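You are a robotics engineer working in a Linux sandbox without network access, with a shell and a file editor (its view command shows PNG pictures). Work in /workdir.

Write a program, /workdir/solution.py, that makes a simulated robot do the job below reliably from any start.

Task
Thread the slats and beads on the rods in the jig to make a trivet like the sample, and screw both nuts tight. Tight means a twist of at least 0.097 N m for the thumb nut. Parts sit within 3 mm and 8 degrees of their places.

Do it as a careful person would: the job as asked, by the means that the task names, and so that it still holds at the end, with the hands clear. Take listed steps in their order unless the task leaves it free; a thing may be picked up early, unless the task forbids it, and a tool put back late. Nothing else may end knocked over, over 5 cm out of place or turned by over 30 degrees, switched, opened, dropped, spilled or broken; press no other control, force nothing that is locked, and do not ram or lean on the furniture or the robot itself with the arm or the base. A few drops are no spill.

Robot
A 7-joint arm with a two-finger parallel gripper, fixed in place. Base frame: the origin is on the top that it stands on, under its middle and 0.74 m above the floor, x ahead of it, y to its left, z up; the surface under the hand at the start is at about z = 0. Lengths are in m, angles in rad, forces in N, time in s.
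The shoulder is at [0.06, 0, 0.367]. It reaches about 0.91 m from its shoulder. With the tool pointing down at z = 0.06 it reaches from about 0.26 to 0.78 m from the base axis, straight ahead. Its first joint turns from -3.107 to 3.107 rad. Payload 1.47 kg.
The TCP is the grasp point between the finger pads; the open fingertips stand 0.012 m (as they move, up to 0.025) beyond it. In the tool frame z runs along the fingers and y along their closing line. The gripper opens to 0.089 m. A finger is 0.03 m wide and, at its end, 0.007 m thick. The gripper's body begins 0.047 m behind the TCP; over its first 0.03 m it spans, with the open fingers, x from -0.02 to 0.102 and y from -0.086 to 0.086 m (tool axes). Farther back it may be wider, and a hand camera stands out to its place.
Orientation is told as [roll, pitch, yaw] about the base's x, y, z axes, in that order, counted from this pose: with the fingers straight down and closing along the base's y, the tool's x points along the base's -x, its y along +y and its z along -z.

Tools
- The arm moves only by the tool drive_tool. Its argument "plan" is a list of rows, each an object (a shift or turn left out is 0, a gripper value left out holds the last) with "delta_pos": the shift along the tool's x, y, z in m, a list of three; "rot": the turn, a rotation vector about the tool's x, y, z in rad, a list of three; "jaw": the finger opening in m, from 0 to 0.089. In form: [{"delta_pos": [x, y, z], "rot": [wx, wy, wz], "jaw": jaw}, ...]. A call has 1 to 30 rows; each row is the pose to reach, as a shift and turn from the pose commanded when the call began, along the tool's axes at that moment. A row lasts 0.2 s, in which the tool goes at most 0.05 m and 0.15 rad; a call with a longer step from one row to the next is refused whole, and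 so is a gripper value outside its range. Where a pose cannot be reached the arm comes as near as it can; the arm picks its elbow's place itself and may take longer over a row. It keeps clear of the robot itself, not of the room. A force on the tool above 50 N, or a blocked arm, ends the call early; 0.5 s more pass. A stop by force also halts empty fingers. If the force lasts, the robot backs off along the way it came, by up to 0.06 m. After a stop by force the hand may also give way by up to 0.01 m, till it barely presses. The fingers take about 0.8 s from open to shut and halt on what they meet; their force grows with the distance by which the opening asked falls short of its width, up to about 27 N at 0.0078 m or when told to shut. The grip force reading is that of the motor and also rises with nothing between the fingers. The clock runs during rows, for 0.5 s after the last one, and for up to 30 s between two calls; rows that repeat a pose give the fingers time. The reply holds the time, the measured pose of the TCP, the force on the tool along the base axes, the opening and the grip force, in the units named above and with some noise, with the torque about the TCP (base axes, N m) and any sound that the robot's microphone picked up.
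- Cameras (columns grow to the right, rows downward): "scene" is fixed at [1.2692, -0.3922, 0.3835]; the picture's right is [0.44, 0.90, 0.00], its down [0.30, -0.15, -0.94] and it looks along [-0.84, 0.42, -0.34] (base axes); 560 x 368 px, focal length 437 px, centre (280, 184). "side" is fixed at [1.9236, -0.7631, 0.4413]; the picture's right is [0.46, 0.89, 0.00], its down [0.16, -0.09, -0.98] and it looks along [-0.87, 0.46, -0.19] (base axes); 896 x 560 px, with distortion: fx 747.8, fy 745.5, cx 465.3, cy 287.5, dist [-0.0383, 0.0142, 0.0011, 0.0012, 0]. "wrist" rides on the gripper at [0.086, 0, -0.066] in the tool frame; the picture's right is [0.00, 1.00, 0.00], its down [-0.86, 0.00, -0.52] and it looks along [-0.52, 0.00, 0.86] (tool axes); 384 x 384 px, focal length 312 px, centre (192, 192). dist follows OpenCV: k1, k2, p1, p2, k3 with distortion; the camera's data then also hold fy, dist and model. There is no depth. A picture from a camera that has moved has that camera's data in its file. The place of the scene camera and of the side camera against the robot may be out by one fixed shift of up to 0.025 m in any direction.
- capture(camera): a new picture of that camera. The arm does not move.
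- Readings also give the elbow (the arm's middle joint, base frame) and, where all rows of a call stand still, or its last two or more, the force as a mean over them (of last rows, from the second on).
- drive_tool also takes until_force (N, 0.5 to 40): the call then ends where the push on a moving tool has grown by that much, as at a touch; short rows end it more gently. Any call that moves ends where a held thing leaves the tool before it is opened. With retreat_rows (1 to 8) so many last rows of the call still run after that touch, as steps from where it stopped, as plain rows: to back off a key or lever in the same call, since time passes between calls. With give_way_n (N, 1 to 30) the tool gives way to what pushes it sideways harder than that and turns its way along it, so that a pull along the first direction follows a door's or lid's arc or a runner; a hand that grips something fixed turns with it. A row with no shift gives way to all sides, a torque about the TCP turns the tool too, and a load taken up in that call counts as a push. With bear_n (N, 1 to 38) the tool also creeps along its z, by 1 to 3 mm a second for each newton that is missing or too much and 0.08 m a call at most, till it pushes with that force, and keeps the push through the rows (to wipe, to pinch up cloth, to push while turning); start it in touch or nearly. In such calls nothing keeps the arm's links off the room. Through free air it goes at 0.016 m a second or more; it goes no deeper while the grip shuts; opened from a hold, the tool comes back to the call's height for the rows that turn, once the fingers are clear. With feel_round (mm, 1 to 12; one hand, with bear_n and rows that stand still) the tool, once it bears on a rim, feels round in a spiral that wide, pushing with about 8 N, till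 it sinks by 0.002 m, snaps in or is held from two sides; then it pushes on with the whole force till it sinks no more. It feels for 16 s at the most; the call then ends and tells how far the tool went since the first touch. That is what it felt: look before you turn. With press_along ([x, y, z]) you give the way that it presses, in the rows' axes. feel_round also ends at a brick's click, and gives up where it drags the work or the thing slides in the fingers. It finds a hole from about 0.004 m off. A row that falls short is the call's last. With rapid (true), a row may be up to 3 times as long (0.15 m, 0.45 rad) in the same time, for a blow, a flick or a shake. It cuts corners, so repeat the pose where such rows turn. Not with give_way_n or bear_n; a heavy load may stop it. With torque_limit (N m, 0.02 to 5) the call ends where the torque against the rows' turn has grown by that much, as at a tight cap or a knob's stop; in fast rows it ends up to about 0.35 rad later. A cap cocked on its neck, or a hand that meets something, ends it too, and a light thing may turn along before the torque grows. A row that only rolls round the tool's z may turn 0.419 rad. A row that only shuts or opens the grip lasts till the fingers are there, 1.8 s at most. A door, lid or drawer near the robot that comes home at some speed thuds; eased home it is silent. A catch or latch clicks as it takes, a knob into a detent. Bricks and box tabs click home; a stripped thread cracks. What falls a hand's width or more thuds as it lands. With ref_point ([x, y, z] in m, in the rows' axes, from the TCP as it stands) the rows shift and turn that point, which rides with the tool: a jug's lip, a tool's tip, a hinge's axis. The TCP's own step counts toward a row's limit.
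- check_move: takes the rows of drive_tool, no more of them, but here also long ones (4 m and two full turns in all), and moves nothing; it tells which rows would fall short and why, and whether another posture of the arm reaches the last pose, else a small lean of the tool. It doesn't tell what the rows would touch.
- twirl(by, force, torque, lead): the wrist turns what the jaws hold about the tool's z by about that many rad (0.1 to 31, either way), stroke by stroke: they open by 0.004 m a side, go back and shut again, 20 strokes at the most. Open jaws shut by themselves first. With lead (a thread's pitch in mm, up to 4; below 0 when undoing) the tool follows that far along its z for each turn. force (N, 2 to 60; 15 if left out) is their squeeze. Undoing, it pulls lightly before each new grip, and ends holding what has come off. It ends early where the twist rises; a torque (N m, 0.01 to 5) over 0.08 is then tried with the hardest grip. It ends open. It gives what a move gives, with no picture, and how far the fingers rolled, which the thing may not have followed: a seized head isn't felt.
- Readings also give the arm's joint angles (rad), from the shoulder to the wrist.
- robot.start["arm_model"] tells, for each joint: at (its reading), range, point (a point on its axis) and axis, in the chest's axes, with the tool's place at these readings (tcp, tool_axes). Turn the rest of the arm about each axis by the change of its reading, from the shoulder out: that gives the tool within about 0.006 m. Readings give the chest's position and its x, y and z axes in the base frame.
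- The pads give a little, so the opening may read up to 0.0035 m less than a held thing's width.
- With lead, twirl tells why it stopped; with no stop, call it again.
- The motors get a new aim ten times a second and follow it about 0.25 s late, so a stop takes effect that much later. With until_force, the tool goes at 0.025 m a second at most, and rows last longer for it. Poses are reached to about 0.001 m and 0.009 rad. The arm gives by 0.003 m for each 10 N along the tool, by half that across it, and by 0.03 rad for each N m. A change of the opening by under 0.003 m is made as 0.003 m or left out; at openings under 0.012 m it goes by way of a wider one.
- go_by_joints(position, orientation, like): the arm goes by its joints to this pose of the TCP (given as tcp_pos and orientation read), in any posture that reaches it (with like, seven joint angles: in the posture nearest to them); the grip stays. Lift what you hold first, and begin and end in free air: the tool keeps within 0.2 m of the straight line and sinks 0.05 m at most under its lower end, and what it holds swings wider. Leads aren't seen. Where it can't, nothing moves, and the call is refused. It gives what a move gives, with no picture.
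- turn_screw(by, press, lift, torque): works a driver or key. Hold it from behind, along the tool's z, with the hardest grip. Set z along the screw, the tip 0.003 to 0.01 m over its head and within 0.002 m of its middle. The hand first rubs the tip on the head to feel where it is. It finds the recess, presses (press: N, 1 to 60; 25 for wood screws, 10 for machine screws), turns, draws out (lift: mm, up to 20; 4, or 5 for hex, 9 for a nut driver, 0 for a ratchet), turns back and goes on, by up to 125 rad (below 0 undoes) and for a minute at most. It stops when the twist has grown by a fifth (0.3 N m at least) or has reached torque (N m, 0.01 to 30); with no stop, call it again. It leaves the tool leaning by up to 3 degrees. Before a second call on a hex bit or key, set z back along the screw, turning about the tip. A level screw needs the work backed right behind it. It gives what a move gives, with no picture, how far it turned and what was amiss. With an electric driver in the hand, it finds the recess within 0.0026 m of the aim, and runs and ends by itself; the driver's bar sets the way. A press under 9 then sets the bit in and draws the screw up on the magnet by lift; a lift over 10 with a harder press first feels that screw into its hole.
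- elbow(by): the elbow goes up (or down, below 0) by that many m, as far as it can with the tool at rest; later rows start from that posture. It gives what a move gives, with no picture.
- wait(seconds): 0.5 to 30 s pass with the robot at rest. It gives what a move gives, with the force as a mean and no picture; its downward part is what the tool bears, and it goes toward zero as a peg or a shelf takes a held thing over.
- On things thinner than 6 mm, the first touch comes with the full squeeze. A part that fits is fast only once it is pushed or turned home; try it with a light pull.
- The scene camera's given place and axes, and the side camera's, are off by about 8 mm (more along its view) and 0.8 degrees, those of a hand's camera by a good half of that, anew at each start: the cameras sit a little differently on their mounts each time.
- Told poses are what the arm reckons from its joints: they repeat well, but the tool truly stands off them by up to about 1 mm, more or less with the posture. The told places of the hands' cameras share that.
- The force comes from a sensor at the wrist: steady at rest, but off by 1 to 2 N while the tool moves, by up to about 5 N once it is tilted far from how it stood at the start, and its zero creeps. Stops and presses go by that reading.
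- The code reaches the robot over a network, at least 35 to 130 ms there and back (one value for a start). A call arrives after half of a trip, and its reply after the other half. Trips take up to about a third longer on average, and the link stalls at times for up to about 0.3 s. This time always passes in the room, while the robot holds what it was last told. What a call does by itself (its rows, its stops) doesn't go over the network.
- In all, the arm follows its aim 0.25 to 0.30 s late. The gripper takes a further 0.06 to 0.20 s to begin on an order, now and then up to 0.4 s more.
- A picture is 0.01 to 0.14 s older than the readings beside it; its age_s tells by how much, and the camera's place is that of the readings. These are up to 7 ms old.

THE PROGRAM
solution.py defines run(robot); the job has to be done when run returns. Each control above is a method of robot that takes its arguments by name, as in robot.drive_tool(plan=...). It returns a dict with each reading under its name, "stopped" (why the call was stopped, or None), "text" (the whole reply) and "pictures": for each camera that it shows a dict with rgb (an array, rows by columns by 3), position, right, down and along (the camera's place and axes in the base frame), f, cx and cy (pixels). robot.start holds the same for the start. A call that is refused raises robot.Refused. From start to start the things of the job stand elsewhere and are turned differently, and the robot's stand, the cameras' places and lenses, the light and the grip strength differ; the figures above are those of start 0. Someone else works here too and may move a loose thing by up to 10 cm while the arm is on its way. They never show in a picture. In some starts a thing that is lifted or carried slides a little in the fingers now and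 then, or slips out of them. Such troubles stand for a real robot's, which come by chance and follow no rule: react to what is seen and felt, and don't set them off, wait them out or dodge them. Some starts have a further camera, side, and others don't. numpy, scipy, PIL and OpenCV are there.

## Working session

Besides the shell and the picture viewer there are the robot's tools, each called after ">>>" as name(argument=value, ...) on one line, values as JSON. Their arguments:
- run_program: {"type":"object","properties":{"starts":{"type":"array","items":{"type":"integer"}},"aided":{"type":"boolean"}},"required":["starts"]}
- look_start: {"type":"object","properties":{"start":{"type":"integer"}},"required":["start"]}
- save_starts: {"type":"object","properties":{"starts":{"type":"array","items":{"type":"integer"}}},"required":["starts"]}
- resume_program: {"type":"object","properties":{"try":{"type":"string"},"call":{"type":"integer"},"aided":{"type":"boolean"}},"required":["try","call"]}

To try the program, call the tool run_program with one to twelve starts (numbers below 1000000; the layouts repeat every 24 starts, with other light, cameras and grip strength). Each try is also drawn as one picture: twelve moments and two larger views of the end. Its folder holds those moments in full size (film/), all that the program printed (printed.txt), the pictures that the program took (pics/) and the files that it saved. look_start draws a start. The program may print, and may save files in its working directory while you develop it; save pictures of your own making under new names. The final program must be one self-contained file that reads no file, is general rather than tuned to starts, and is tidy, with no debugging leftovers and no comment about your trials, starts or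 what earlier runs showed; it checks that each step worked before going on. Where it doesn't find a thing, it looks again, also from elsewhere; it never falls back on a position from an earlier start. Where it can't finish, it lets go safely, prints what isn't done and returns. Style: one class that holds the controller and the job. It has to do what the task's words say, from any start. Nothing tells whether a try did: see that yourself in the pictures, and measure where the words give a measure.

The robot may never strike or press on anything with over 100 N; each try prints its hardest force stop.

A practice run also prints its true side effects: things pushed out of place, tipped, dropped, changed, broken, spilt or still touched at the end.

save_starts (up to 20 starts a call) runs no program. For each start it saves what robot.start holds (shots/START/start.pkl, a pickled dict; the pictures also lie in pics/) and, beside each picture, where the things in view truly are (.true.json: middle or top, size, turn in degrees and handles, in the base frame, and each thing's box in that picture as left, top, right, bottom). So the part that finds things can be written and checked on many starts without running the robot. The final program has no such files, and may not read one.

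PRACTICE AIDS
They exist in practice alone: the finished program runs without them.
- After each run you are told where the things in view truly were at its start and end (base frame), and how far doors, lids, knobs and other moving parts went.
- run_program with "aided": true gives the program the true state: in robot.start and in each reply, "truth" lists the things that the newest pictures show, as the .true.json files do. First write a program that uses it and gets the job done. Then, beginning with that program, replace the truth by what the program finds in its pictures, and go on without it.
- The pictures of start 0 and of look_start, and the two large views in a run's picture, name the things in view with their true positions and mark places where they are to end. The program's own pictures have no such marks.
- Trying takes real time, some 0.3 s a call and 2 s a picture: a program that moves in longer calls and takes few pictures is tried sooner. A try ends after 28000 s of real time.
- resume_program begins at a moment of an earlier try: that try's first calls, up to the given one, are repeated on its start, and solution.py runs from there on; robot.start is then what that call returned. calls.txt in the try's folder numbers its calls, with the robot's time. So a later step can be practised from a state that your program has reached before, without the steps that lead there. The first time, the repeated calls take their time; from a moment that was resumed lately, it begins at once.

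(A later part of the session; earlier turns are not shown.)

```bash
cd /workdir; ls runs | tail -20; grep -nE "PARKED|passed its limit|leant|list_strays" runs/033_*/notes.txt | cut -c1-180
```

```text
026_start141
026_start143
027_start140
028_start140
029_start124
029_start134
030_start124
031_start124
032_start148
032_start152
032_start153
032_start160
032_start165
032_start167
033_start155
033_start172
033_start176
033_start177
033_start184
033_start191
runs/033_start155/notes.txt:24:PARKED [ -9.42 -22.62  29.8 ]
runs/033_start155/notes.txt:29:    #93 TEXT stopped in row 7: the force on the tool passed its limit at 50 N (the readings are from after the stop); the commanded pose is now the m
runs/033_start155/notes.txt:30:    #93 drive stopped at [455.3 -45.6 128.8] aim [455.84 -45.03  81.4 ] F [-1.5 -0.1  2.7] stopped in row 7: the force on the tool passed its limit a
runs/033_start155/notes.txt:31:    #94 TEXT stopped in row 2: the force on the tool passed its limit at 52 N (the readings are from after the stop); the commanded pose is now the m
runs/033_start155/notes.txt:32:    #94 drive stopped at [457.8 -45.4 127. ] aim [455.84 -45.03  61.4 ] F [-2.2  0.   2.7] stopped in row 2: the force on the tool passed its limit a
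runs/033_start155/notes.txt:34:PARKED [-71.94  26.37 105.02]
runs/033_start172/notes.txt:24:    #72 TEXT stopped in row 7: the force on the tool passed its limit at 50 N (the readings are from after the stop); the commanded pose is now the m
runs/033_start172/notes.txt:25:    #72 drive stopped at [618.4 -98.3  92.6] aim [619.49 -98.86  81.3 ] F [-0.6 -0.4  3.5] stopped in row 7: the force on the tool passed its limit a
runs/033_start172/notes.txt:26:    #73 TEXT stopped in row 2: the force on the tool passed its limit at 52 N (the readings are from after the stop); the commanded pose is now the m
runs/033_start172/notes.txt:27:    #73 drive stopped at [631.  -98.5  94.1] aim [619.49 -98.86  61.3 ] F [-0.5 -0.4  4.2] stopped in row 2: the force on the tool passed its limit a
runs/033_start172/notes.txt:29:PARKED [102.94 -26.16  72.7 ]
runs/033_start172/notes.txt:34:PARKED [24.02 23.31 29.5 ]
runs/033_start176/notes.txt:24:    #75 TEXT stopped in row 7: the force on the tool passed its limit at 50 N (the readings are from after the stop); the commanded pose is now the m
runs/033_start176/notes.txt:25:    #75 drive stopped at [ 357.3 -428.3  127.9] aim [ 356.45 -426.51   80.9 ] F [-0.7  0.4  2.9] stopped in row 7: the force on the tool passed its l
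runs/033_start176/notes.txt:26:    #76 TEXT stopped in row 3: the force on the tool passed its limit at 56 N (the readings are from after the stop); the commanded pose is now the m
runs/033_start176/notes.txt:27:    #76 drive stopped at [ 368.3 -440.3  123.7] aim [ 356.45 -426.51   60.9 ] F [ 0.3  0.4 -0.3] stopped in row 3: the force on the tool passed its l
runs/033_start176/notes.txt:28:PARKED [ 44.46 -29.31  94.38]
runs/033_start176/notes.txt:33:PARKED [-24.   29.7  29.3]
runs/033_start176/notes.txt:119:  #439 list_strays() -> None  
runs/033_start177/notes.txt:25:    #70 TEXT stopped in row 2: the force on the tool passed its limit at 63 N (the readings are from after the stop); the commanded pose is now the m
runs/033_start177/notes.txt:26:    #70 drive stopped at [666.8 -43.4  89.6] aim [655.28 -46.35  61.6 ] F [-0.7  0.3 -1.7] stopped in row 2: the force on the tool passed its limit a
runs/033_start177/notes.txt:27:PARKED [ 88.5  -21.67  61.71]
runs/033_start177/notes.txt:32:    #89 TEXT stopped in row 7: the force on the tool passed its limit at 57 N (the readings are from after the stop); the commanded pose is now the m
runs/033_start177/notes.txt:33:    #89 drive stopped at [618.7  -1.7 128.2] aim [604.23  -1.29  81.9 ] F [-2.4 -0.6  5.3] stopped in row 7: the force on the tool passed its limit a
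runs/033_start177/notes.txt:34:    #90 TEXT stopped in row 3: the force on the tool passed its limit at 56 N (the readings are from after the stop); the commanded pose is now the m
runs/033_start177/notes.txt:35:    #90 drive stopped at [625.5  -1.6 128.1] aim [604.23  -1.29  61.9 ] F [-2.9  0.3  5.5] stopped in row 3: the force on the tool passed its limit a
runs/033_start177/notes.txt:37:PARKED [ 47.5  20.  105.9]
runs/033_start184/notes.txt:24:    #63 TEXT stopped in row 7: the force on the tool passed its limit at 50 N (the readings are from after the stop); the commanded pose is now the m
runs/033_start184/notes.txt:25:    #63 drive stopped at [422.8 365.5 128.8] aim [422.52 364.98  81.1 ] F [-0.5 -0.1  2.7] stopped in row 7: the force on the tool passed its limit a
runs/033_start184/notes.txt:26:    #64 TEXT stopped in row 2: the force on the tool passed its limit at 53 N (the readings are from after the stop); the commanded pose is now the m
runs/033_start184/notes.txt:27:    #64 drive stopped at [422.5 366.8 128.8] aim [422.52 364.98  61.1 ] F [-1.3 -1.2  4.8] stopped in row 2: the force on the tool passed its limit a
runs/033_start184/notes.txt:29:PARKED [-22.47 -17.33 107.3 ]
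runs/033_start184/notes.txt:35:PARKED [-10.26  18.96  30.6 ]
runs/033_start184/notes.txt:105:  #367 list_strays() -> None  
runs/033_start184/notes.txt:166:    #525 TEXT stopped in row 6: the force on the tool passed its limit at 50 N (the readings are from after the stop); the commanded pose is now the
runs/033_start184/notes.txt:167:    #525 drive stopped at [397.1 407.2 152.5] aim [396.13 406.72 103.83] F [-0.2  0.1 -0.9] stopped in row 6: the force on the tool passed its limit
runs/033_start184/notes.txt:169:  #595 list_strays() -> None  
runs/033_start191/notes.txt:24:    #67 TEXT stopped in row 7: the force on the tool passed its limit at 68 N (the readings are from after the stop); the commanded pose is now the m
runs/033_start191/notes.txt:25:    #67 drive stopped at [573.5  12.4 124.6] aim [553.52   9.34  81.1 ] F [-1.3  0.  -0.5] stopped in row 7: the force on the tool passed its limit a
runs/033_start191/notes.txt:26:    #68 TEXT stopped in row 3: the force on the tool passed its limit at 70 N (the readings are from after the stop); the commanded pose is now the m
runs/033_start191/notes.txt:27:    #68 drive stopped at [582.5  11.  125. ] aim [553.52   9.34  61.1 ] F [-1.3  0.2  4.9] stopped in row 3: the force on the tool passed its limit a
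runs/033_start191/notes.txt:29:PARKED [ 54.93 -17.46 103.57]
runs/033_start191/notes.txt:34:    #87 TEXT stopped in row 7: the force on the tool passed its limit at 50 N (the readings are from after the stop); the commanded pose is now the m
runs/033_start191/notes.txt:35:    #87 drive stopped at [605.2  55.7  93.4] aim [605.19  55.62  81.3 ] F [-1.3 -0.4  4.1] stopped in row 7: the force on the tool passed its limit a
runs/033_start191/notes.txt:36:    #88 TEXT stopped in row 2: the force on the tool passed its limit at 54 N (the readings are from after the stop); the commanded pose is now the m
runs/033_start191/notes.txt:37:    #88 drive stopped at [616.8  53.   91.3] aim [605.19  55.62  61.3 ] F [ 0.4  0.  -0.5] stopped in row 2: the force on the tool passed its limit a
runs/033_start191/notes.txt:38:PARKED [88.18 26.29 62.81]
```

```bash
cd /workdir; cat dev/mk.sh; cat dev/e11.py; wc -l src/*.py; md5sum /tmp/final_v2.py solution.py
```

```text
#!/bin/bash
# build solution.py from src (+ optional experiment file)
cd /workdir
if [ -n "$1" ]; then cat src/[a-y]_*.py dev/rec.py $1 > solution.py; else cat src/*.py > solution.py; fi
python3 -m py_compile solution.py
def body(m):
    rng = np.random.default_rng(int(m.robot.start['pictures']['wrist']['rgb'].sum()))
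    room, dist, fetch = m.make_room, m.from_stack, m.fetch
    choosing = [False]
    def from_stack(c):
        late = m.deck > 0.13
        return dist(c) + (1.0 if choosing[0] and not late and 0.024 < c[2] < 0.034 else 0)
    def fetch2(kind):
        choosing[0] = True
        try: return fetch(kind)
        finally: choosing[0] = False
    def make_room():
        room()
        for side in (-1, 1):
            m.fetch("bead")
            pts = m.obstacles(); pts = pts[pts[:, 2] > 0.04]
            for _ in range(300):
                spot = m.jig.c + m.jig.R @ [rng.choice([-0.024, -0.01, 0.01, 0.024, -0.075, 0.075, 0.09]), side * rng.uniform(0.019, 0.03), 0] + (JIG[2] + 0.0075) * UP
                R = hand(bearing(m.jig.R[:, 0]) + rng.choice([0, 0.4, -0.4, 1.2, -1.2, 1.57, -1.57]))
                p = spot - R @ m.held.c
                if m.clearance(np.linspace(p, p + 0.2 * UP, 20), R, 0.024, pts) > 0.004: break
            m.travel(p + 0.03 * UP, R); m.settle(p + 0.01 * UP, R); m.go(m.aim[0] - 0.01 * UP, until_force=3, step=0.002)
            if m.holding():
                part = m.placed(m.held, m.p, m.R); part.views = []; m.let_go(0.0045)
                note("PARKED", (part.c - m.jig.c) @ m.jig.R * 1000)
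    m.make_room, m.from_stack, m.fetch = make_room, from_stack, fetch2
    m.survey(); m.make_room()
    for colour in ORDER:
        m.add("bead", [0]); m.add("bead", [1]); m.add(colour, [0, 1])
    print("stack done, searches", m.searches); m.withdraw()
def run(robot): _run(robot, body)
  141 src/a_head.py
  190 src/b_motion.py
  296 src/c_vision.py
  336 src/d_survey.py
  201 src/e_plan.py
  162 src/f_handle.py
  227 src/g_build.py
    4 src/z_run.py
 1557 total
df5fb0a617bb42ca937c61f0df033b04  /tmp/final_v2.py
0160a4b46d9ff177c5494cab55ea57b0  solution.py
```

```bash
cd /workdir; sed -n 95,200p runs/033_start184/notes.txt | cut -c1-260; ls runs/033_start184 runs/033_start184/film
```

```text
  #270 check_held() -> True bead[-0.1  0.  25. ] y127 t0 m0.91 h1.28 v11 
 #273 start_on_rods([391.9 361.1   0. ], 0.0050) -> True  
 #279 seen_seated(bead, [391.9 361.1   0. ], 0.0817) -> True  
#279 add(bead, [0]) -> None  
  #279 grip_for(bead[147.  246.    6.3] y0 t0 m0.91 h1.01 v9) -> pose[155. 248.  31.] tilt 20 gap 28 cost 9.6 room 5.0 sq False  
  #289 measure(bead[147.7 246.1   6.3] y0 t0 m0.89 h1.33 v9, [3]) -> True TRUE black bead [146. 245.   6.] y-121 t0 
  #289 grip_for(bead[147.7 246.1   6.3] y0 t0 m0.89 h1.33 v9) -> pose[156. 248.  31.] tilt 20 gap 28 cost 9.6 room 4.9 sq False  
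 #293 pick(bead[147.7 246.1   6.3] y0 t0 m0.89 h1.33 v9) -> True gap 14.4 held bead[-0.   0.  26.3] y-180 t20 m0.89 h1.33 v9 
    #296 drive stopped at [243.5 489.3  31.4] aim [243.2  488.38  25.  ] F [-0.2  0.1  0. ] stopped in row 18: the force on the tool changed by as much as was asked; the commanded po
 #298 put_down() -> None  
  #367 list_strays() -> None  
 #367 take_stock([10]) -> None 
      pale[310.5 573.8   7.5] y172 t0 m0.86 h1.14 v7
      dark[695.8 455.5   7.5] y124 t0 m0.77 h0.77 v8
      pale[376.6 732.7   7.5] y34 t0 m0.83 h1.21 v5
      nut[494.7 232.9   8.6] y0 t0 m0.83 h0.00 v9
      nut[461.3 247.8   8.6] y0 t0 m0.86 h0.00 v9
      bead[207.2 102.2   6.3] y0 t0 m0.91 h1.03 v12
      bead[321.6 453.7   6.3] y0 t0 m0.97 h0.75 v9
      bead[389.6  84.5   6.3] y0 t0 m0.93 h0.75 v7
      bead[239.9 478.3   6.3] y0 t0 m0.95 h0.58 v6
      bead[405.4 401.3  28.9] y6 t90 m0.66 h0.83 v2 [16s]
  #367 grip_for(bead[321.6 453.7   6.3] y0 t0 m0.97 h0.75 v9) -> pose[322. 454.  28.] tilt 0 gap 28 cost 0.0 room 20.0 sq True  
  #377 measure(bead[321.8 454.4   6.3] y0 t0 m0.81 h1.42 v9, [3]) -> True TRUE black bead [321. 453.   6.] y-110 t0 
  #377 grip_for(bead[321.8 454.4   6.3] y0 t0 m0.81 h1.42 v9) -> pose[322. 454.  28.] tilt 0 gap 28 cost 0.0 room 20.0 sq True  
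 #381 pick(bead[321.8 454.4   6.3] y0 t0 m0.81 h1.42 v9) -> True gap 14.1 held bead[-0.5  0.  21.6] y-90 t0 m0.81 h1.42 v9 
  #383 check_held() -> True bead[ 0.3  0.  21.6] y-2 t0 m0.95 h1.42 v9 
 #386 start_on_rods([459.8 429.3   0. ], 0.0050) -> True  
 #392 seen_seated(bead, [459.8 429.3   0. ], 0.0817) -> True  
#392 add(bead, [1]) -> None  [21s]
  #392 grip_for(pale[310.5 573.8   7.5] y172 t0 m0.86 h1.14 v7) -> pose[311. 574.  28.] tilt 0 gap 30 cost 0.6 room 20.0 sq True  
  #402 measure(pale[310.7 573.5   7.5] y172 t0 m0.86 h1.30 v7, [3]) -> True TRUE pale slat [310. 573.   8.] y-8 t0 
  #402 grip_for(pale[310.7 573.5   7.5] y172 t0 m0.86 h1.30 v7) -> pose[311. 574.  28.] tilt 0 gap 30 cost 0.6 room 20.0 sq True  
 #406 pick(pale[310.7 573.5   7.5] y172 t0 m0.86 h1.30 v7) -> True gap 16.0 held pale[ 0.1  0.  20.6] y180 t0 m0.86 h1.30 v7 
  #408 check_held() -> True pale[ 0.2  0.  21.5] y-180 t0 m0.81 h1.30 v7 
 #411 start_on_rods([425.9 395.2   0. ], 0.0050) -> True  
 #417 seen_seated(pale, [425.9 395.2   0. ], 0.0943) -> True  
#417 add(pale, [0, 1]) -> None  
  #417 grip_for(bead[239.9 478.3   6.3] y0 t0 m0.95 h0.58 v6) -> pose[240. 478.  28.] tilt 0 gap 28 cost 0.0 room 20.0 sq True  
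  #426 measure(bead[239.8 479.2   6.3] y0 t0 m0.84 h1.65 v6, [3]) -> True TRUE black bead [240. 478.   6.] y-62 t0 
  #426 grip_for(bead[239.8 479.2   6.3] y0 t0 m0.84 h1.65 v6) -> pose[240. 479.  28.] tilt 0 gap 28 cost 0.0 room 20.0 sq True  
 #430 pick(bead[239.8 479.2   6.3] y0 t0 m0.84 h1.65 v6) -> True gap 14.4 held bead[-0.4  0.  21.6] y0 t0 m0.84 h1.65 v6 
  #432 check_held() -> True bead[ 0.3  0.  21.6] y3 t0 m0.94 h1.65 v6 
 #435 start_on_rods([391.9 361.1   0. ], 0.0050) -> True  
 #441 seen_seated(bead, [391.9 361.1   0. ], 0.1093) -> True  
#441 add(bead, [0]) -> None  
  #441 grip_for(bead[389.6  84.5   6.3] y0 t0 m0.93 h0.75 v7) -> pose[390.  84.  28.] tilt 0 gap 28 cost 0.0 room 20.0 sq True  
  #450 measure(bead[390.4  85.    6.3] y0 t0 m0.85 h1.41 v7, [3]) -> True TRUE black bead [389.  85.   6.] y163 t0 
  #450 grip_for(bead[390.4  85.    6.3] y0 t0 m0.85 h1.41 v7) -> pose[390.  85.  28.] tilt 0 gap 28 cost 0.0 room 20.0 sq True  
 #454 pick(bead[390.4  85.    6.3] y0 t0 m0.85 h1.41 v7) -> True gap 14.1 held bead[-0.1  0.  21.9] y-90 t0 m0.85 h1.41 v7 
  #456 check_held() -> True bead[ 0.5  0.  21.9] y-136 t0 m0.95 h1.41 v7 
 #459 start_on_rods([459.8 429.3   0. ], 0.0050) -> True  
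 #465 seen_seated(bead, [459.8 429.3   0. ], 0.1093) -> True  
#465 add(bead, [1]) -> None  
  #465 grip_for(dark[695.8 455.5   7.5] y124 t0 m0.77 h0.77 v8) -> pose[711. 418.  32.] tilt 18 gap 34 cost 20.0 room 20.0 sq False  
  #475 measure(dark[696.6 455.2   8. ] y124 t0 m0.88 h1.54 v8, [3]) -> True TRUE dark slat [696. 455.   8.] y-56 t0 
  #475 grip_for(dark[696.6 455.2   8. ] y124 t0 m0.88 h1.54 v8) -> pose[723. 401.  31.] tilt 19 gap 25 cost 18.9 room 20.0 sq False  
  #485 measure(dark[696.7 455.1   7.8] y124 t0 m0.89 h1.66 v8, [3]) -> True TRUE dark slat [696. 455.   8.] y-56 t0 
  #485 grip_for(dark[696.7 455.1   7.8] y124 t0 m0.89 h1.66 v8) -> pose[700. 436.  33.] tilt 19 gap 34 cost 18.8 room 4.5 sq False  
 #492 pick(dark[696.7 455.1   7.8] y124 t0 m0.89 h1.66 v8) -> True gap 17.5 held dark[18.4  0.  26.3] y0 t0 m0.89 h1.66 v8 
    #494 drive stopped at [544.9 329.9  35.5] aim [544.81 329.67  27.82] F [ 0.  -0.1 -0.2] stopped in row 17: the force on the tool changed by as much as was asked; the commanded po
 #496 put_down() -> None  
  #496 grip_for(dark[560.  340.1   7.8] y34 t0 m0.89 h1.66 v0) -> pose[560. 340.  29.] tilt 0 gap 30 cost 0.0 room 20.0 sq True  
  #506 measure(dark[560.2 341.2   7.5] y34 t0 m0.82 h1.50 v0, [3]) -> True TRUE dark slat [560. 341.   8.] y-146 t0 
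  #506 grip_for(dark[560.2 341.2   7.5] y34 t0 m0.82 h1.50 v0) -> pose[560. 341.  28.] tilt 0 gap 30 cost 0.0 room 20.0 sq True  
 #510 pick(dark[560.2 341.2   7.5] y34 t0 m0.82 h1.50 v0) -> True gap 16.0 held dark[ 0.2  0.  21.2] y0 t0 m0.82 h1.50 v0 
  #512 check_held() -> True dark[ 0.4  0.  22.1] y0 t0 m0.81 h1.50 v0 
 #515 start_on_rods([425.9 395.2   0. ], 0.0050) -> True  
 #521 seen_seated(dark, [425.9 395.2   0. ], 0.1219) -> True  
#521 add(dark, [0, 1]) -> None  
  #521 grip_for(bead[405.4 401.3  28.9] y6 t90 m0.66 h0.83 v2) -> pose[396. 407.  59.] tilt 40 gap 0 cost 28.9 room -0.7 sq None  [9s]
    #525 TEXT stopped in row 6: the force on the tool passed its limit at 50 N (the readings are from after the stop); the commanded pose is now the measured one
    #525 drive stopped at [397.1 407.2 152.5] aim [396.13 406.72 103.83] F [-0.2  0.1 -0.9] stopped in row 6: the force on the tool passed its limit at 50 N (the readings are from af
 #525 pick(bead[405.4 401.3  28.9] y6 t90 m0.66 h0.83 v2) -> False gap 7.2 held None [9s]
  #595 list_strays() -> None  
 #595 take_stock([10]) -> None 
      pale[375.9 733.9  10.2] y33 t13 m0.95 h0.79 v4
      nut[494.7 232.9   8.6] y0 t0 m0.85 h0.00 v9
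      nut[461.5 247.7   8.6] y0 t0 m0.90 h0.00 v9
      bead[207.2 102.1   6.3] y0 t0 m0.91 h1.13 v12
      bead[405.6 400.5  28.3] y0 t0 m0.62 h1.46 v2 [15s]
  #595 grip_for(bead[207.2 102.1   6.3] y0 t0 m0.91 h1.13 v12) -> pose[211. 105.  30.] tilt 10 gap 28 cost 5.4 room 14.1 sq False  
  #605 measure(bead[207.9 102.9   6.3] y0 t0 m0.80 h1.33 v12, [3]) -> True TRUE black bead [207. 102.   6.] y138 t0 
  #605 grip_for(bead[207.9 102.9   6.3] y0 t0 m0.80 h1.33 v12) -> pose[212. 105.  30.] tilt 10 gap 28 cost 5.4 room 14.8 sq False  
 #609 pick(bead[207.9 102.9   6.3] y0 t0 m0.80 h1.33 v12) -> True gap 14.1 held bead[-0.5  0.  23.3] y179 t10 m0.80 h1.33 v12 
    #611 drive stopped at [365.3  60.8  29.4] aim [364.44  60.94  23.2 ] F [-0.2 -0.6 -0.1] stopped in row 17: the force on the tool changed by as much as was asked; the commanded po
 #613 put_down() -> None  
  #613 grip_for(bead[361.   59.8   6.3] y141 t0 m0.80 h1.33 v0) -> pose[361.  60.  28.] tilt 0 gap 28 cost 0.0 room 20.0 sq True  
  #623 measure(bead[360.8  59.5   6.3] y0 t0 m0.87 h1.54 v0, [3]) -> True TRUE black bead [359.  59.   6.] y116 t0 
  #623 grip_for(bead[360.8  59.5   6.3] y0 t0 m0.87 h1.54 v0) -> pose[361.  59.  28.] tilt 0 gap 28 cost 0.0 room 20.0 sq True  
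 #627 pick(bead[360.8  59.5   6.3] y0 t0 m0.87 h1.54 v0) -> True gap 14.4 held bead[-0.5  0.  22.1] y135 t0 m0.87 h1.54 v0 
  #629 check_held() -> True bead[ 0.   0.  22.1] y112 t0 m0.95 h1.54 v0 
 #632 start_on_rods([391.9 361.1   0. ], 0.0050) -> True  
 #638 seen_seated(bead, [391.9 361.1   0. ], 0.1369) -> True  
#638 add(bead, [0]) -> None  [27s]
  #638 grip_for(bead[405.6 400.5  28.3] y0 t0 m0.62 h1.46 v2) -> pose[399. 406.  56.] tilt 20 gap 28 cost 33.8 room -0.5 sq False  
  #647 measure(bead[404.9 401.5  28.3] y0 t0 m0.70 h1.67 v2, [3]) -> True TRUE black bead [405. 401.  29.] y61 t0 
  #647 grip_for(bead[404.9 401.5  28.3] y0 t0 m0.70 h1.67 v2) -> pose[398. 407.  56.] tilt 20 gap 28 cost 30.0 room -0.0 sq False  
 #651 pick(bead[404.9 401.5  28.3] y0 t0 m0.70 h1.67 v2) -> True gap 14.1 held bead[ 1.5  0.  28.3] y180 t20 m0.70 h1.67 v2 [10s]
    #654 drive stopped at [344.9 487.5  32. ] aim [344.15 487.11  27.4 ] F [ 0.  -0.1  0.1] stopped in row 18: the force on the tool changed by as much as was asked; the commanded po
 #656 put_down() -> None  
  #656 grip_for(bead[340.7 480.5   6.3] y-88 t0 m0.70 h1.67 v0) -> pose[341. 480.  28.] tilt 0 gap 28 cost 0.0 room 20.0 sq True  
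  #666 measure(bead[340.6 480.1   6.3] y0 t0 m0.86 h1.54 v0, [3]) -> True TRUE black bead [340. 479.   6.] y-17 t0 
  #666 grip_for(bead[340.6 480.1   6.3] y0 t0 m0.86 h1.54 v0) -> pose[341. 480.  28.] tilt 0 gap 28 cost 0.0 room 20.0 sq True  
 #670 pick(bead[340.6 480.1   6.3] y0 t0 m0.86 h1.54 v0) -> True gap 14.1 held bead[ 0.1  0.  21.9] y-45 t0 m0.86 h1.54 v0 
  #672 check_held() -> True bead[ 0.8  0.  21.9] y71 t0 m0.91 h1.54 v0 
runs/033_start184:
calls.txt
film
film.png
notes.txt
pics
printed.txt
rec.pkl
solution.py

runs/033_start184/film:
00_0s.png
01_35s.png
02_89s.png
03_127s.png
04_183s.png
05_256s.png
06_400s.png
07_552s.png
08_681s.png
09_797s.png
10_986s.png
11_1112s.png
```

```bash
cd /workdir; cat src/a_head.py src/b_motion.py
```

```text
"""Build a trivet: thread beads and slats on the jig's two rods and screw on the nuts.

The scene camera only tells on which side the table is. All measuring is done
with the wrist camera, whose mount is first calibrated on the beads. Each part is
measured from close by, gripped, checked in the hand, lowered on its rod under a
force guard and then seen or felt to be seated. Parts that lie awkwardly are first
set down upright on a clear spot, and one that is lost is searched for. The nuts
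are turned till the wrist's torque sensor shows that they are tight.
Units are m, rad and N, in the base frame.
"""
from itertools import product
from types import SimpleNamespace as Record

import cv2
import numpy as np
from scipy import ndimage
from scipy.optimize import least_squares
from scipy.spatial import KDTree
from scipy.spatial.transform import Rotation

UP = np.array([0.0, 0.0, 1.0])
CIRCLE = np.array([[np.cos(angle), np.sin(angle), 0] for angle in np.arange(24) * np.pi / 12])
QUARTER_TURNS = Rotation.create_group("O").as_matrix()

# The robot.
SHOULDER = np.array([0.06, 0.0, 0.0])
WRIST = (0.2468, 0.0761)  # the wrist's centre: behind the TCP and beside the tool's axis
REACH = (0.15, 0.6485)  # from the shoulder to the wrist's centre
MAST = -0.95  # the first joint's angle at which the upper arm leans back toward the mast
ZERO_ORIENTATION = np.diag([-1.0, 1.0, -1.0])
CAMERA_PLACE = np.array([0.0865, 0.0, -0.0661])
CAMERA_TILT = np.arcsin(0.517)
CAMERA_AXES = Rotation.from_euler("zy", [np.pi / 2, -CAMERA_TILT]).as_matrix()
TIP = 0.025  # nearly shut fingertips, beyond the TCP
WIDE = 0.089
HAND_BOXES = np.array([  # lower and upper corners in tool axes
    [[-0.024, -0.052, -0.075], [0.036, 0.052, -0.047]],
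    [[-0.038, -0.060, -0.150], [0.038, 0.060, -0.075]],
    [[-0.055, -0.020, -0.120], [-0.030, 0.020, -0.075]],
    [[0.068, -0.015, -0.088], [0.105, 0.015, -0.052]],
    [[0.030, -0.008, -0.125], [0.080, 0.008, -0.075]],
    [[-0.045, -0.045, -0.300], [0.045, 0.045, -0.150]]])
PLATE = np.array([[-0.14, -0.13, 0.06], [0.14, 0.25, 0.10]])

# The kit. Round parts are given by their outline: (radius, height from the middle).
SLAT = np.array([0.153, 0.016, 0.015])
PROFILE = {
    "bead": [(0.0050, -0.0063), (0.0062, -0.0050), (0.0069, -0.0015), (0.0069, 0.0015),
             (0.0062, 0.0050), (0.0050, 0.0063)],
    "nut": [(0.0075, -0.0086), (0.0075, 0.0025), (0.0063, 0.0058), (0.003, 0.008), (0.001, 0.0086)]}
HEIGHT = {"bead": 0.0126, "nut": 0.0172, "pale": SLAT[2], "dark": SLAT[2]}
WIDTH = {"bead": 0.014, "nut": 0.015, "pale": SLAT[1], "dark": SLAT[1]}
JIG = np.array([0.200, 0.070, 0.022])
FIRST_SLAT_TOP = 0.0265
ROD_OFFSET = 0.048
HOLE_RADIUS = 0.0030
ROD_RADIUS = 0.002
ROD_TOP = 0.174
THREAD_PITCH = 0.0008
TIGHT = 0.097  # N m
NUT_GRIP = 0.020  # the TCP stands this far above the middle of a nut that it turns
STROKE = 5.2  # the wrist's turn between two grips on a nut
SAMPLE_TOP = 0.189  # height of the sample's top slat
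SAMPLE_BOXES = np.array([[[-0.091, -0.031, 0], [0.091, 0.031, 0.041]],
                         [[-0.078, -0.010, 0], [0.078, 0.010, 0.211]]])
ORDER = ("pale", "dark", "pale", "dark", "pale")  # the sample's slats, each on two beads
BOARD_TOP = 0.012  # the peg board
RAIL_TOP = 0.010  # the rack
BEND = 0.12  # a slanting way to or from the table turns upright at this height
CRUISE = 0.26  # above this height the hand is clear of everything
LOW = 0.045  # parts are carried at this height where nothing is in the way


def turn(vector):
    """Rotation matrix of a rotation vector."""
    return cv2.Rodrigues(np.asarray(vector, float))[0]


def turn_vector(matrix):
    return Rotation.from_matrix(matrix).as_rotvec()


def wrap(angle):
    return (angle + np.pi) % (2 * np.pi) - np.pi


def bearing(vector):
    return np.arctan2(vector[1], vector[0])


def norm(vector):
    return np.linalg.norm(vector, axis=-1)


def hand(heading, pitch=0.0, roll=0.0):
    """Tool axes with the camera toward heading; pitch swings the fingertips that way."""
    return (turn(heading * UP) @ turn([roll, 0, 0]) @ turn([0, -pitch, 0])
            @ np.diag([1.0, -1.0, -1.0]))


def lattice(low, high, step):
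    """Points that fill a box, its corners included."""
    axes = [np.linspace(a, b, int(np.ceil((b - a) / step)) + 1) for a, b in zip(low, high)]
    return np.stack(np.meshgrid(*axes, indexing="ij"), -1).reshape(-1, 3)


def probe(image, pixels, method=cv2.INTER_LINEAR):
    """Values of an image at a two-dimensional array of pixel places; 0 outside."""
    pixels = np.asarray(pixels, np.float32)
    return cv2.remap(np.asarray(image, np.float32), pixels[..., 0], pixels[..., 1], method)


class TrivetMaker:
    """Controller and job. A part is a record of its kind, middle c and axes R."""

    def __init__(self, robot):
        self.robot = robot
        self.arm = {key: np.array(value) for key, value in robot.start["arm_model"].items()}
        self.chest = np.array(robot.start["chest position"])
        self.read(robot.start)
        self.aim = (self.p, self.R)  # the pose last commanded
        self.exit_way = UP  # the clear way up from there
        self.mount = np.zeros(6)  # the camera's shift and turn on its mount
        self.offsets = np.zeros(6)  # told camera places against the tool's: in base and tool axes
        self.table_colour = None
        self.wood_hue = 0.58
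        self.jig = None
        self.sample = None
        self.rods = []
        self.scenery = np.zeros((0, 3))
        self.free_table = np.zeros((0, 3))
        self.loose = []
        self.wanted = {"bead": 2 * len(ORDER), "nut": 2, "pale": ORDER.count("pale"),
                       "dark": ORDER.count("dark")}
        self.failures = []  # places where a pick went wrong
        self.barred = []  # poses that the arm could not get to
        self.searches = 0
        self.held = None  # the part in the fingers, in tool axes
        self.deck = FIRST_SLAT_TOP  # height of the stack's top slat
        self.stack = [self.deck, self.deck]  # height reached on each rod

    # ------------------------------------------------------------------ motion

    def read(self, reply):
        self.p = np.array(reply["tcp_pos"])
        self.R = Rotation.from_euler("xyz", reply["orientation"]).as_matrix() @ ZERO_ORIENTATION
        self.joints = np.array(reply["joint angles"])
        self.gap = reply["finger_gap"]
        self.force = np.array(reply["ft_force"])
        self.reply = reply
        return reply

    def forward(self, joints):
        """Tool pose, joint axes and points on them for these joint angles."""
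        R, shift, axes, points = np.eye(3), self.chest, [], []
        for axis, point, angle in zip(self.arm["axis"], self.arm["point"], joints - self.arm["at"]):
            axes.append(R @ axis)
            points.append(R @ point + shift)
            R = R @ turn(axis * angle)
            shift = points[-1] - R @ point
        return R @ self.arm["tcp"] + shift, R @ self.arm["tool_axes"].T, np.array(axes), np.array(points)

    def stretch(self, p, R):
        """Distance from the shoulder to the wrist's centre, for one or more places of the tool."""
        x, y, z = ((SHOULDER + self.chest - p) @ R).T
        return np.hypot(np.hypot(x, y) - WRIST[1], z + WRIST[0])

    def within_reach(self, p, R):
        stretch = self.stretch(p, R)
        return REACH[0] < stretch.min() and stretch.max() < REACH[1]

    def posture(self, p, R):
        """Joint angles for a pose with the elbow up, or None where it is out of reach."""
        low, high = self.arm["range"].T + [[0.03], [-0.03]]
        low[3], low[6], high[6] = 0.47, low[6] + 0.15, high[6] - 0.15
        azimuth = bearing(p - SHOULDER)
        joints = np.array([azimuth, 0.3, 0, 1.7, 0, 1.1, wrap(azimuth - bearing(R[:, 0]))])
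        for _ in range(30):
            at, axes_now, axes, points = self.forward(joints)
            error = np.r_[p - at, 0.3 * cv2.Rodrigues(R @ axes_now.T)[0][:, 0]]
            if norm(error) < 3e-4:
                return joints
            jacobian = np.vstack([np.cross(axes, at - points).T, 0.3 * axes.T])
            jacobian[:, 2] = 0
            step = jacobian.T @ np.linalg.solve(jacobian @ jacobian.T + 1e-4 * np.eye(6), error)
            joints = np.clip(joints + step * min(1, 0.4 / abs(step).max()), low, high)
        return None

    def rows(self, poses):
        p0, R0 = self.aim
        return [{"delta_pos": (R0.T @ (p - p0)).tolist(), "rot": turn_vector(R0.T @ R).tolist()}
                for p, R in poses]

    def drive(self, waypoints, jaw=None, step=0.04, **guard):
        """Go straight from waypoint to waypoint. False if the arm stopped or fell short."""
        poses, (p0, R0) = [], self.aim
        for p, R in waypoints:
            spin = turn_vector(R0.T @ R)
            count = int(max(1, np.ceil(norm(p - p0) / step), np.ceil(norm(spin) / 0.14)))
            poses += [(p0 + (p - p0) * t, R0 @ turn(spin * t))
                      for t in np.arange(1, count + 1) / count]
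            p0, R0 = p, R
        if not guard:
            poses.append(poses[-1])
        for first in range(0, len(poses), 30):
            batch = poses[first:first + 30]
            plan = self.rows(batch)
            if jaw is not None:
                plan[0]["jaw"] = jaw
            reply = self.read(self.robot.drive_tool(plan=plan, **guard))
            self.aim = batch[-1]
            if (reply["stopped"] or norm(self.p - self.aim[0]) > 0.005
                    or norm(turn_vector(self.R.T @ self.aim[1])) > 0.04):
                self.aim = (self.p, self.R)
                return False
        return True

    def go(self, p, R=None, **options):
        return self.drive([(p, self.aim[1] if R is None else R)], **options)

    def set_jaw(self, opening):
        self.read(self.robot.drive_tool(plan=[{"jaw": opening}] * 2))

    def settle(self, p, R, tolerance=0.0005, **guard):
        """Go to a pose and take out the error that the joints' friction leaves."""
        arrived = self.go(p, R, **guard)
        for _ in range(3):
            error = p - self.p
            if not arrived or norm(error[:2]) < tolerance:
                break
            arrived = self.go(self.aim[0] + 0.7 * error)

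    def underside(self, R):
        """Height of the lowest point of the hand and its load, counted from the TCP."""
        points = self.corners(0.03)
        if self.held:
            points = np.vstack([points, self.surface(self.held)])
        return (points @ R.T)[:, 2].min()

    def way_out(self, p, R, exit_way):
        """The way from p to cruising height, first along exit_way: its bend and its end."""
        bend = p + exit_way * max(0, BEND - p[2]) / exit_way[2]
        return bend, np.r_[bend[:2], max(bend[2], CRUISE - self.underside(R))]

    def stretched(self, p, R):
        """The place moved outward till the upper arm no longer leans back, and the joints there."""
        for shift in np.arange(10) * 0.025:
            place = p + shift * turn(bearing(p - SHOULDER) * UP)[:, 0]
            joints = self.posture(place, R)
            if joints is not None and joints[1] > -0.2:
                return place, joints
        return p, self.posture(p, R)

    def swing(self, p, R):
        """Go by the joints to a pose in free air, with the elbow on top and clear of the mast."""
        place, joints = p, self.posture(p, R)
        if joints is None:
            return False
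        way = np.linspace(self.joints, joints, 12)
        if ((way[:, 1] < -0.25) & (abs(way[:, 0] - MAST) < 0.8)).any():
            if self.joints[1] < -0.25:
                self.go(self.stretched(*self.aim)[0])
            place, joints = self.stretched(p, R)
        orientation = Rotation.from_matrix(R @ ZERO_ORIENTATION.T).as_euler("xyz")
        try:
            reply = self.read(self.robot.go_by_joints(
                position=place.tolist(), orientation=orientation.tolist(), like=joints.tolist()))
        except self.robot.Refused:
            way = [self.forward(angles)[:2] for angles in np.linspace(self.joints, joints, 7)[1:-1]]
            height = max(self.p[2], p[2])
            return self.drive([(np.r_[at[:2], height], axes) for at, axes in way] + [(place, R), (p, R)])
        if reply["stopped"] or norm(self.p - place) > 0.005:
            self.aim = (self.p, self.R)
            return False
        self.aim = (place, R)
        return norm(p - place) < 0.002 or self.go(p)

    def rise(self):
        """Leave the table the way the hand came."""
        p, R = self.aim
        bend, top = self.way_out(p, R, self.exit_way)
        risen = norm(top - p) < 0.002 or self.drive([(bend, R), (top, R)])
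        if risen:
            self.exit_way = UP
        return risen

    def travel(self, p, R, exit_way=UP, jaw=None):
        """Rise, cross over at cruising height and come down to a pose, at last against exit_way."""
        bend, top = self.way_out(p, R, exit_way)
        if not self.rise():
            return False
        if self.swing(top, R):
            if jaw is not None and abs(jaw - self.gap) > 0.002:
                self.set_jaw(jaw)
            self.exit_way = exit_way
            if norm(top - p) < 0.002 or self.drive([(bend, R), (p, R)]):
                return True
        if not self.reply["stopped"]:
            self.barred.append((p, R))
        return False

    def low_way(self, p, R):
        """Poses from here to a pose that keep the held part as low as the things between allow."""
        ends = [self.posture(*self.aim), self.posture(p, R)]
        if any(joints is None for joints in ends):
            return []
        count = int(max(norm((p - self.p)[:2]) / 0.018, abs(ends[1] - ends[0]).max() / 0.11)) + 2
        poses = [self.forward(joints)[:2] for joints in np.linspace(*ends, count)]
        points, levels = self.obstacles(), []
        for at, axes in poses:
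            for level in np.linspace(LOW, CRUISE, 8):
                if self.passes(np.r_[at[:2], level - self.underside(axes)], axes, points):
                    break
            levels.append(level)
        first, last = (at[2] + self.underside(axes) for at, axes in (poses[0], poses[-1]))
        levels = np.r_[first, ndimage.maximum_filter1d(levels, 5), last]
        levels = np.minimum(np.maximum.accumulate(levels), np.maximum.accumulate(levels[::-1])[::-1])
        return [(np.r_[at[:2], level - self.underside(axes)], axes)
                for (at, axes), level in zip(poses, levels[1:])] + [(p, R)]

    def carry(self, p, R, exit_way=UP):
        """Bring the held part to a pose, keeping it low so that it comes to no harm if it slips."""
        if self.exit_way[2] < 1 and not self.go(self.way_out(*self.aim, self.exit_way)[0]):
            return False
        self.exit_way = UP
        way = self.low_way(self.way_out(p, R, exit_way)[0] if exit_way[2] < 1 else p, R)
        if way and self.drive(way):
            self.exit_way = exit_way
            return norm(way[-1][0] - p) < 0.002 or self.go(p)
        return self.holding() and self.travel(p, R, exit_way)
```

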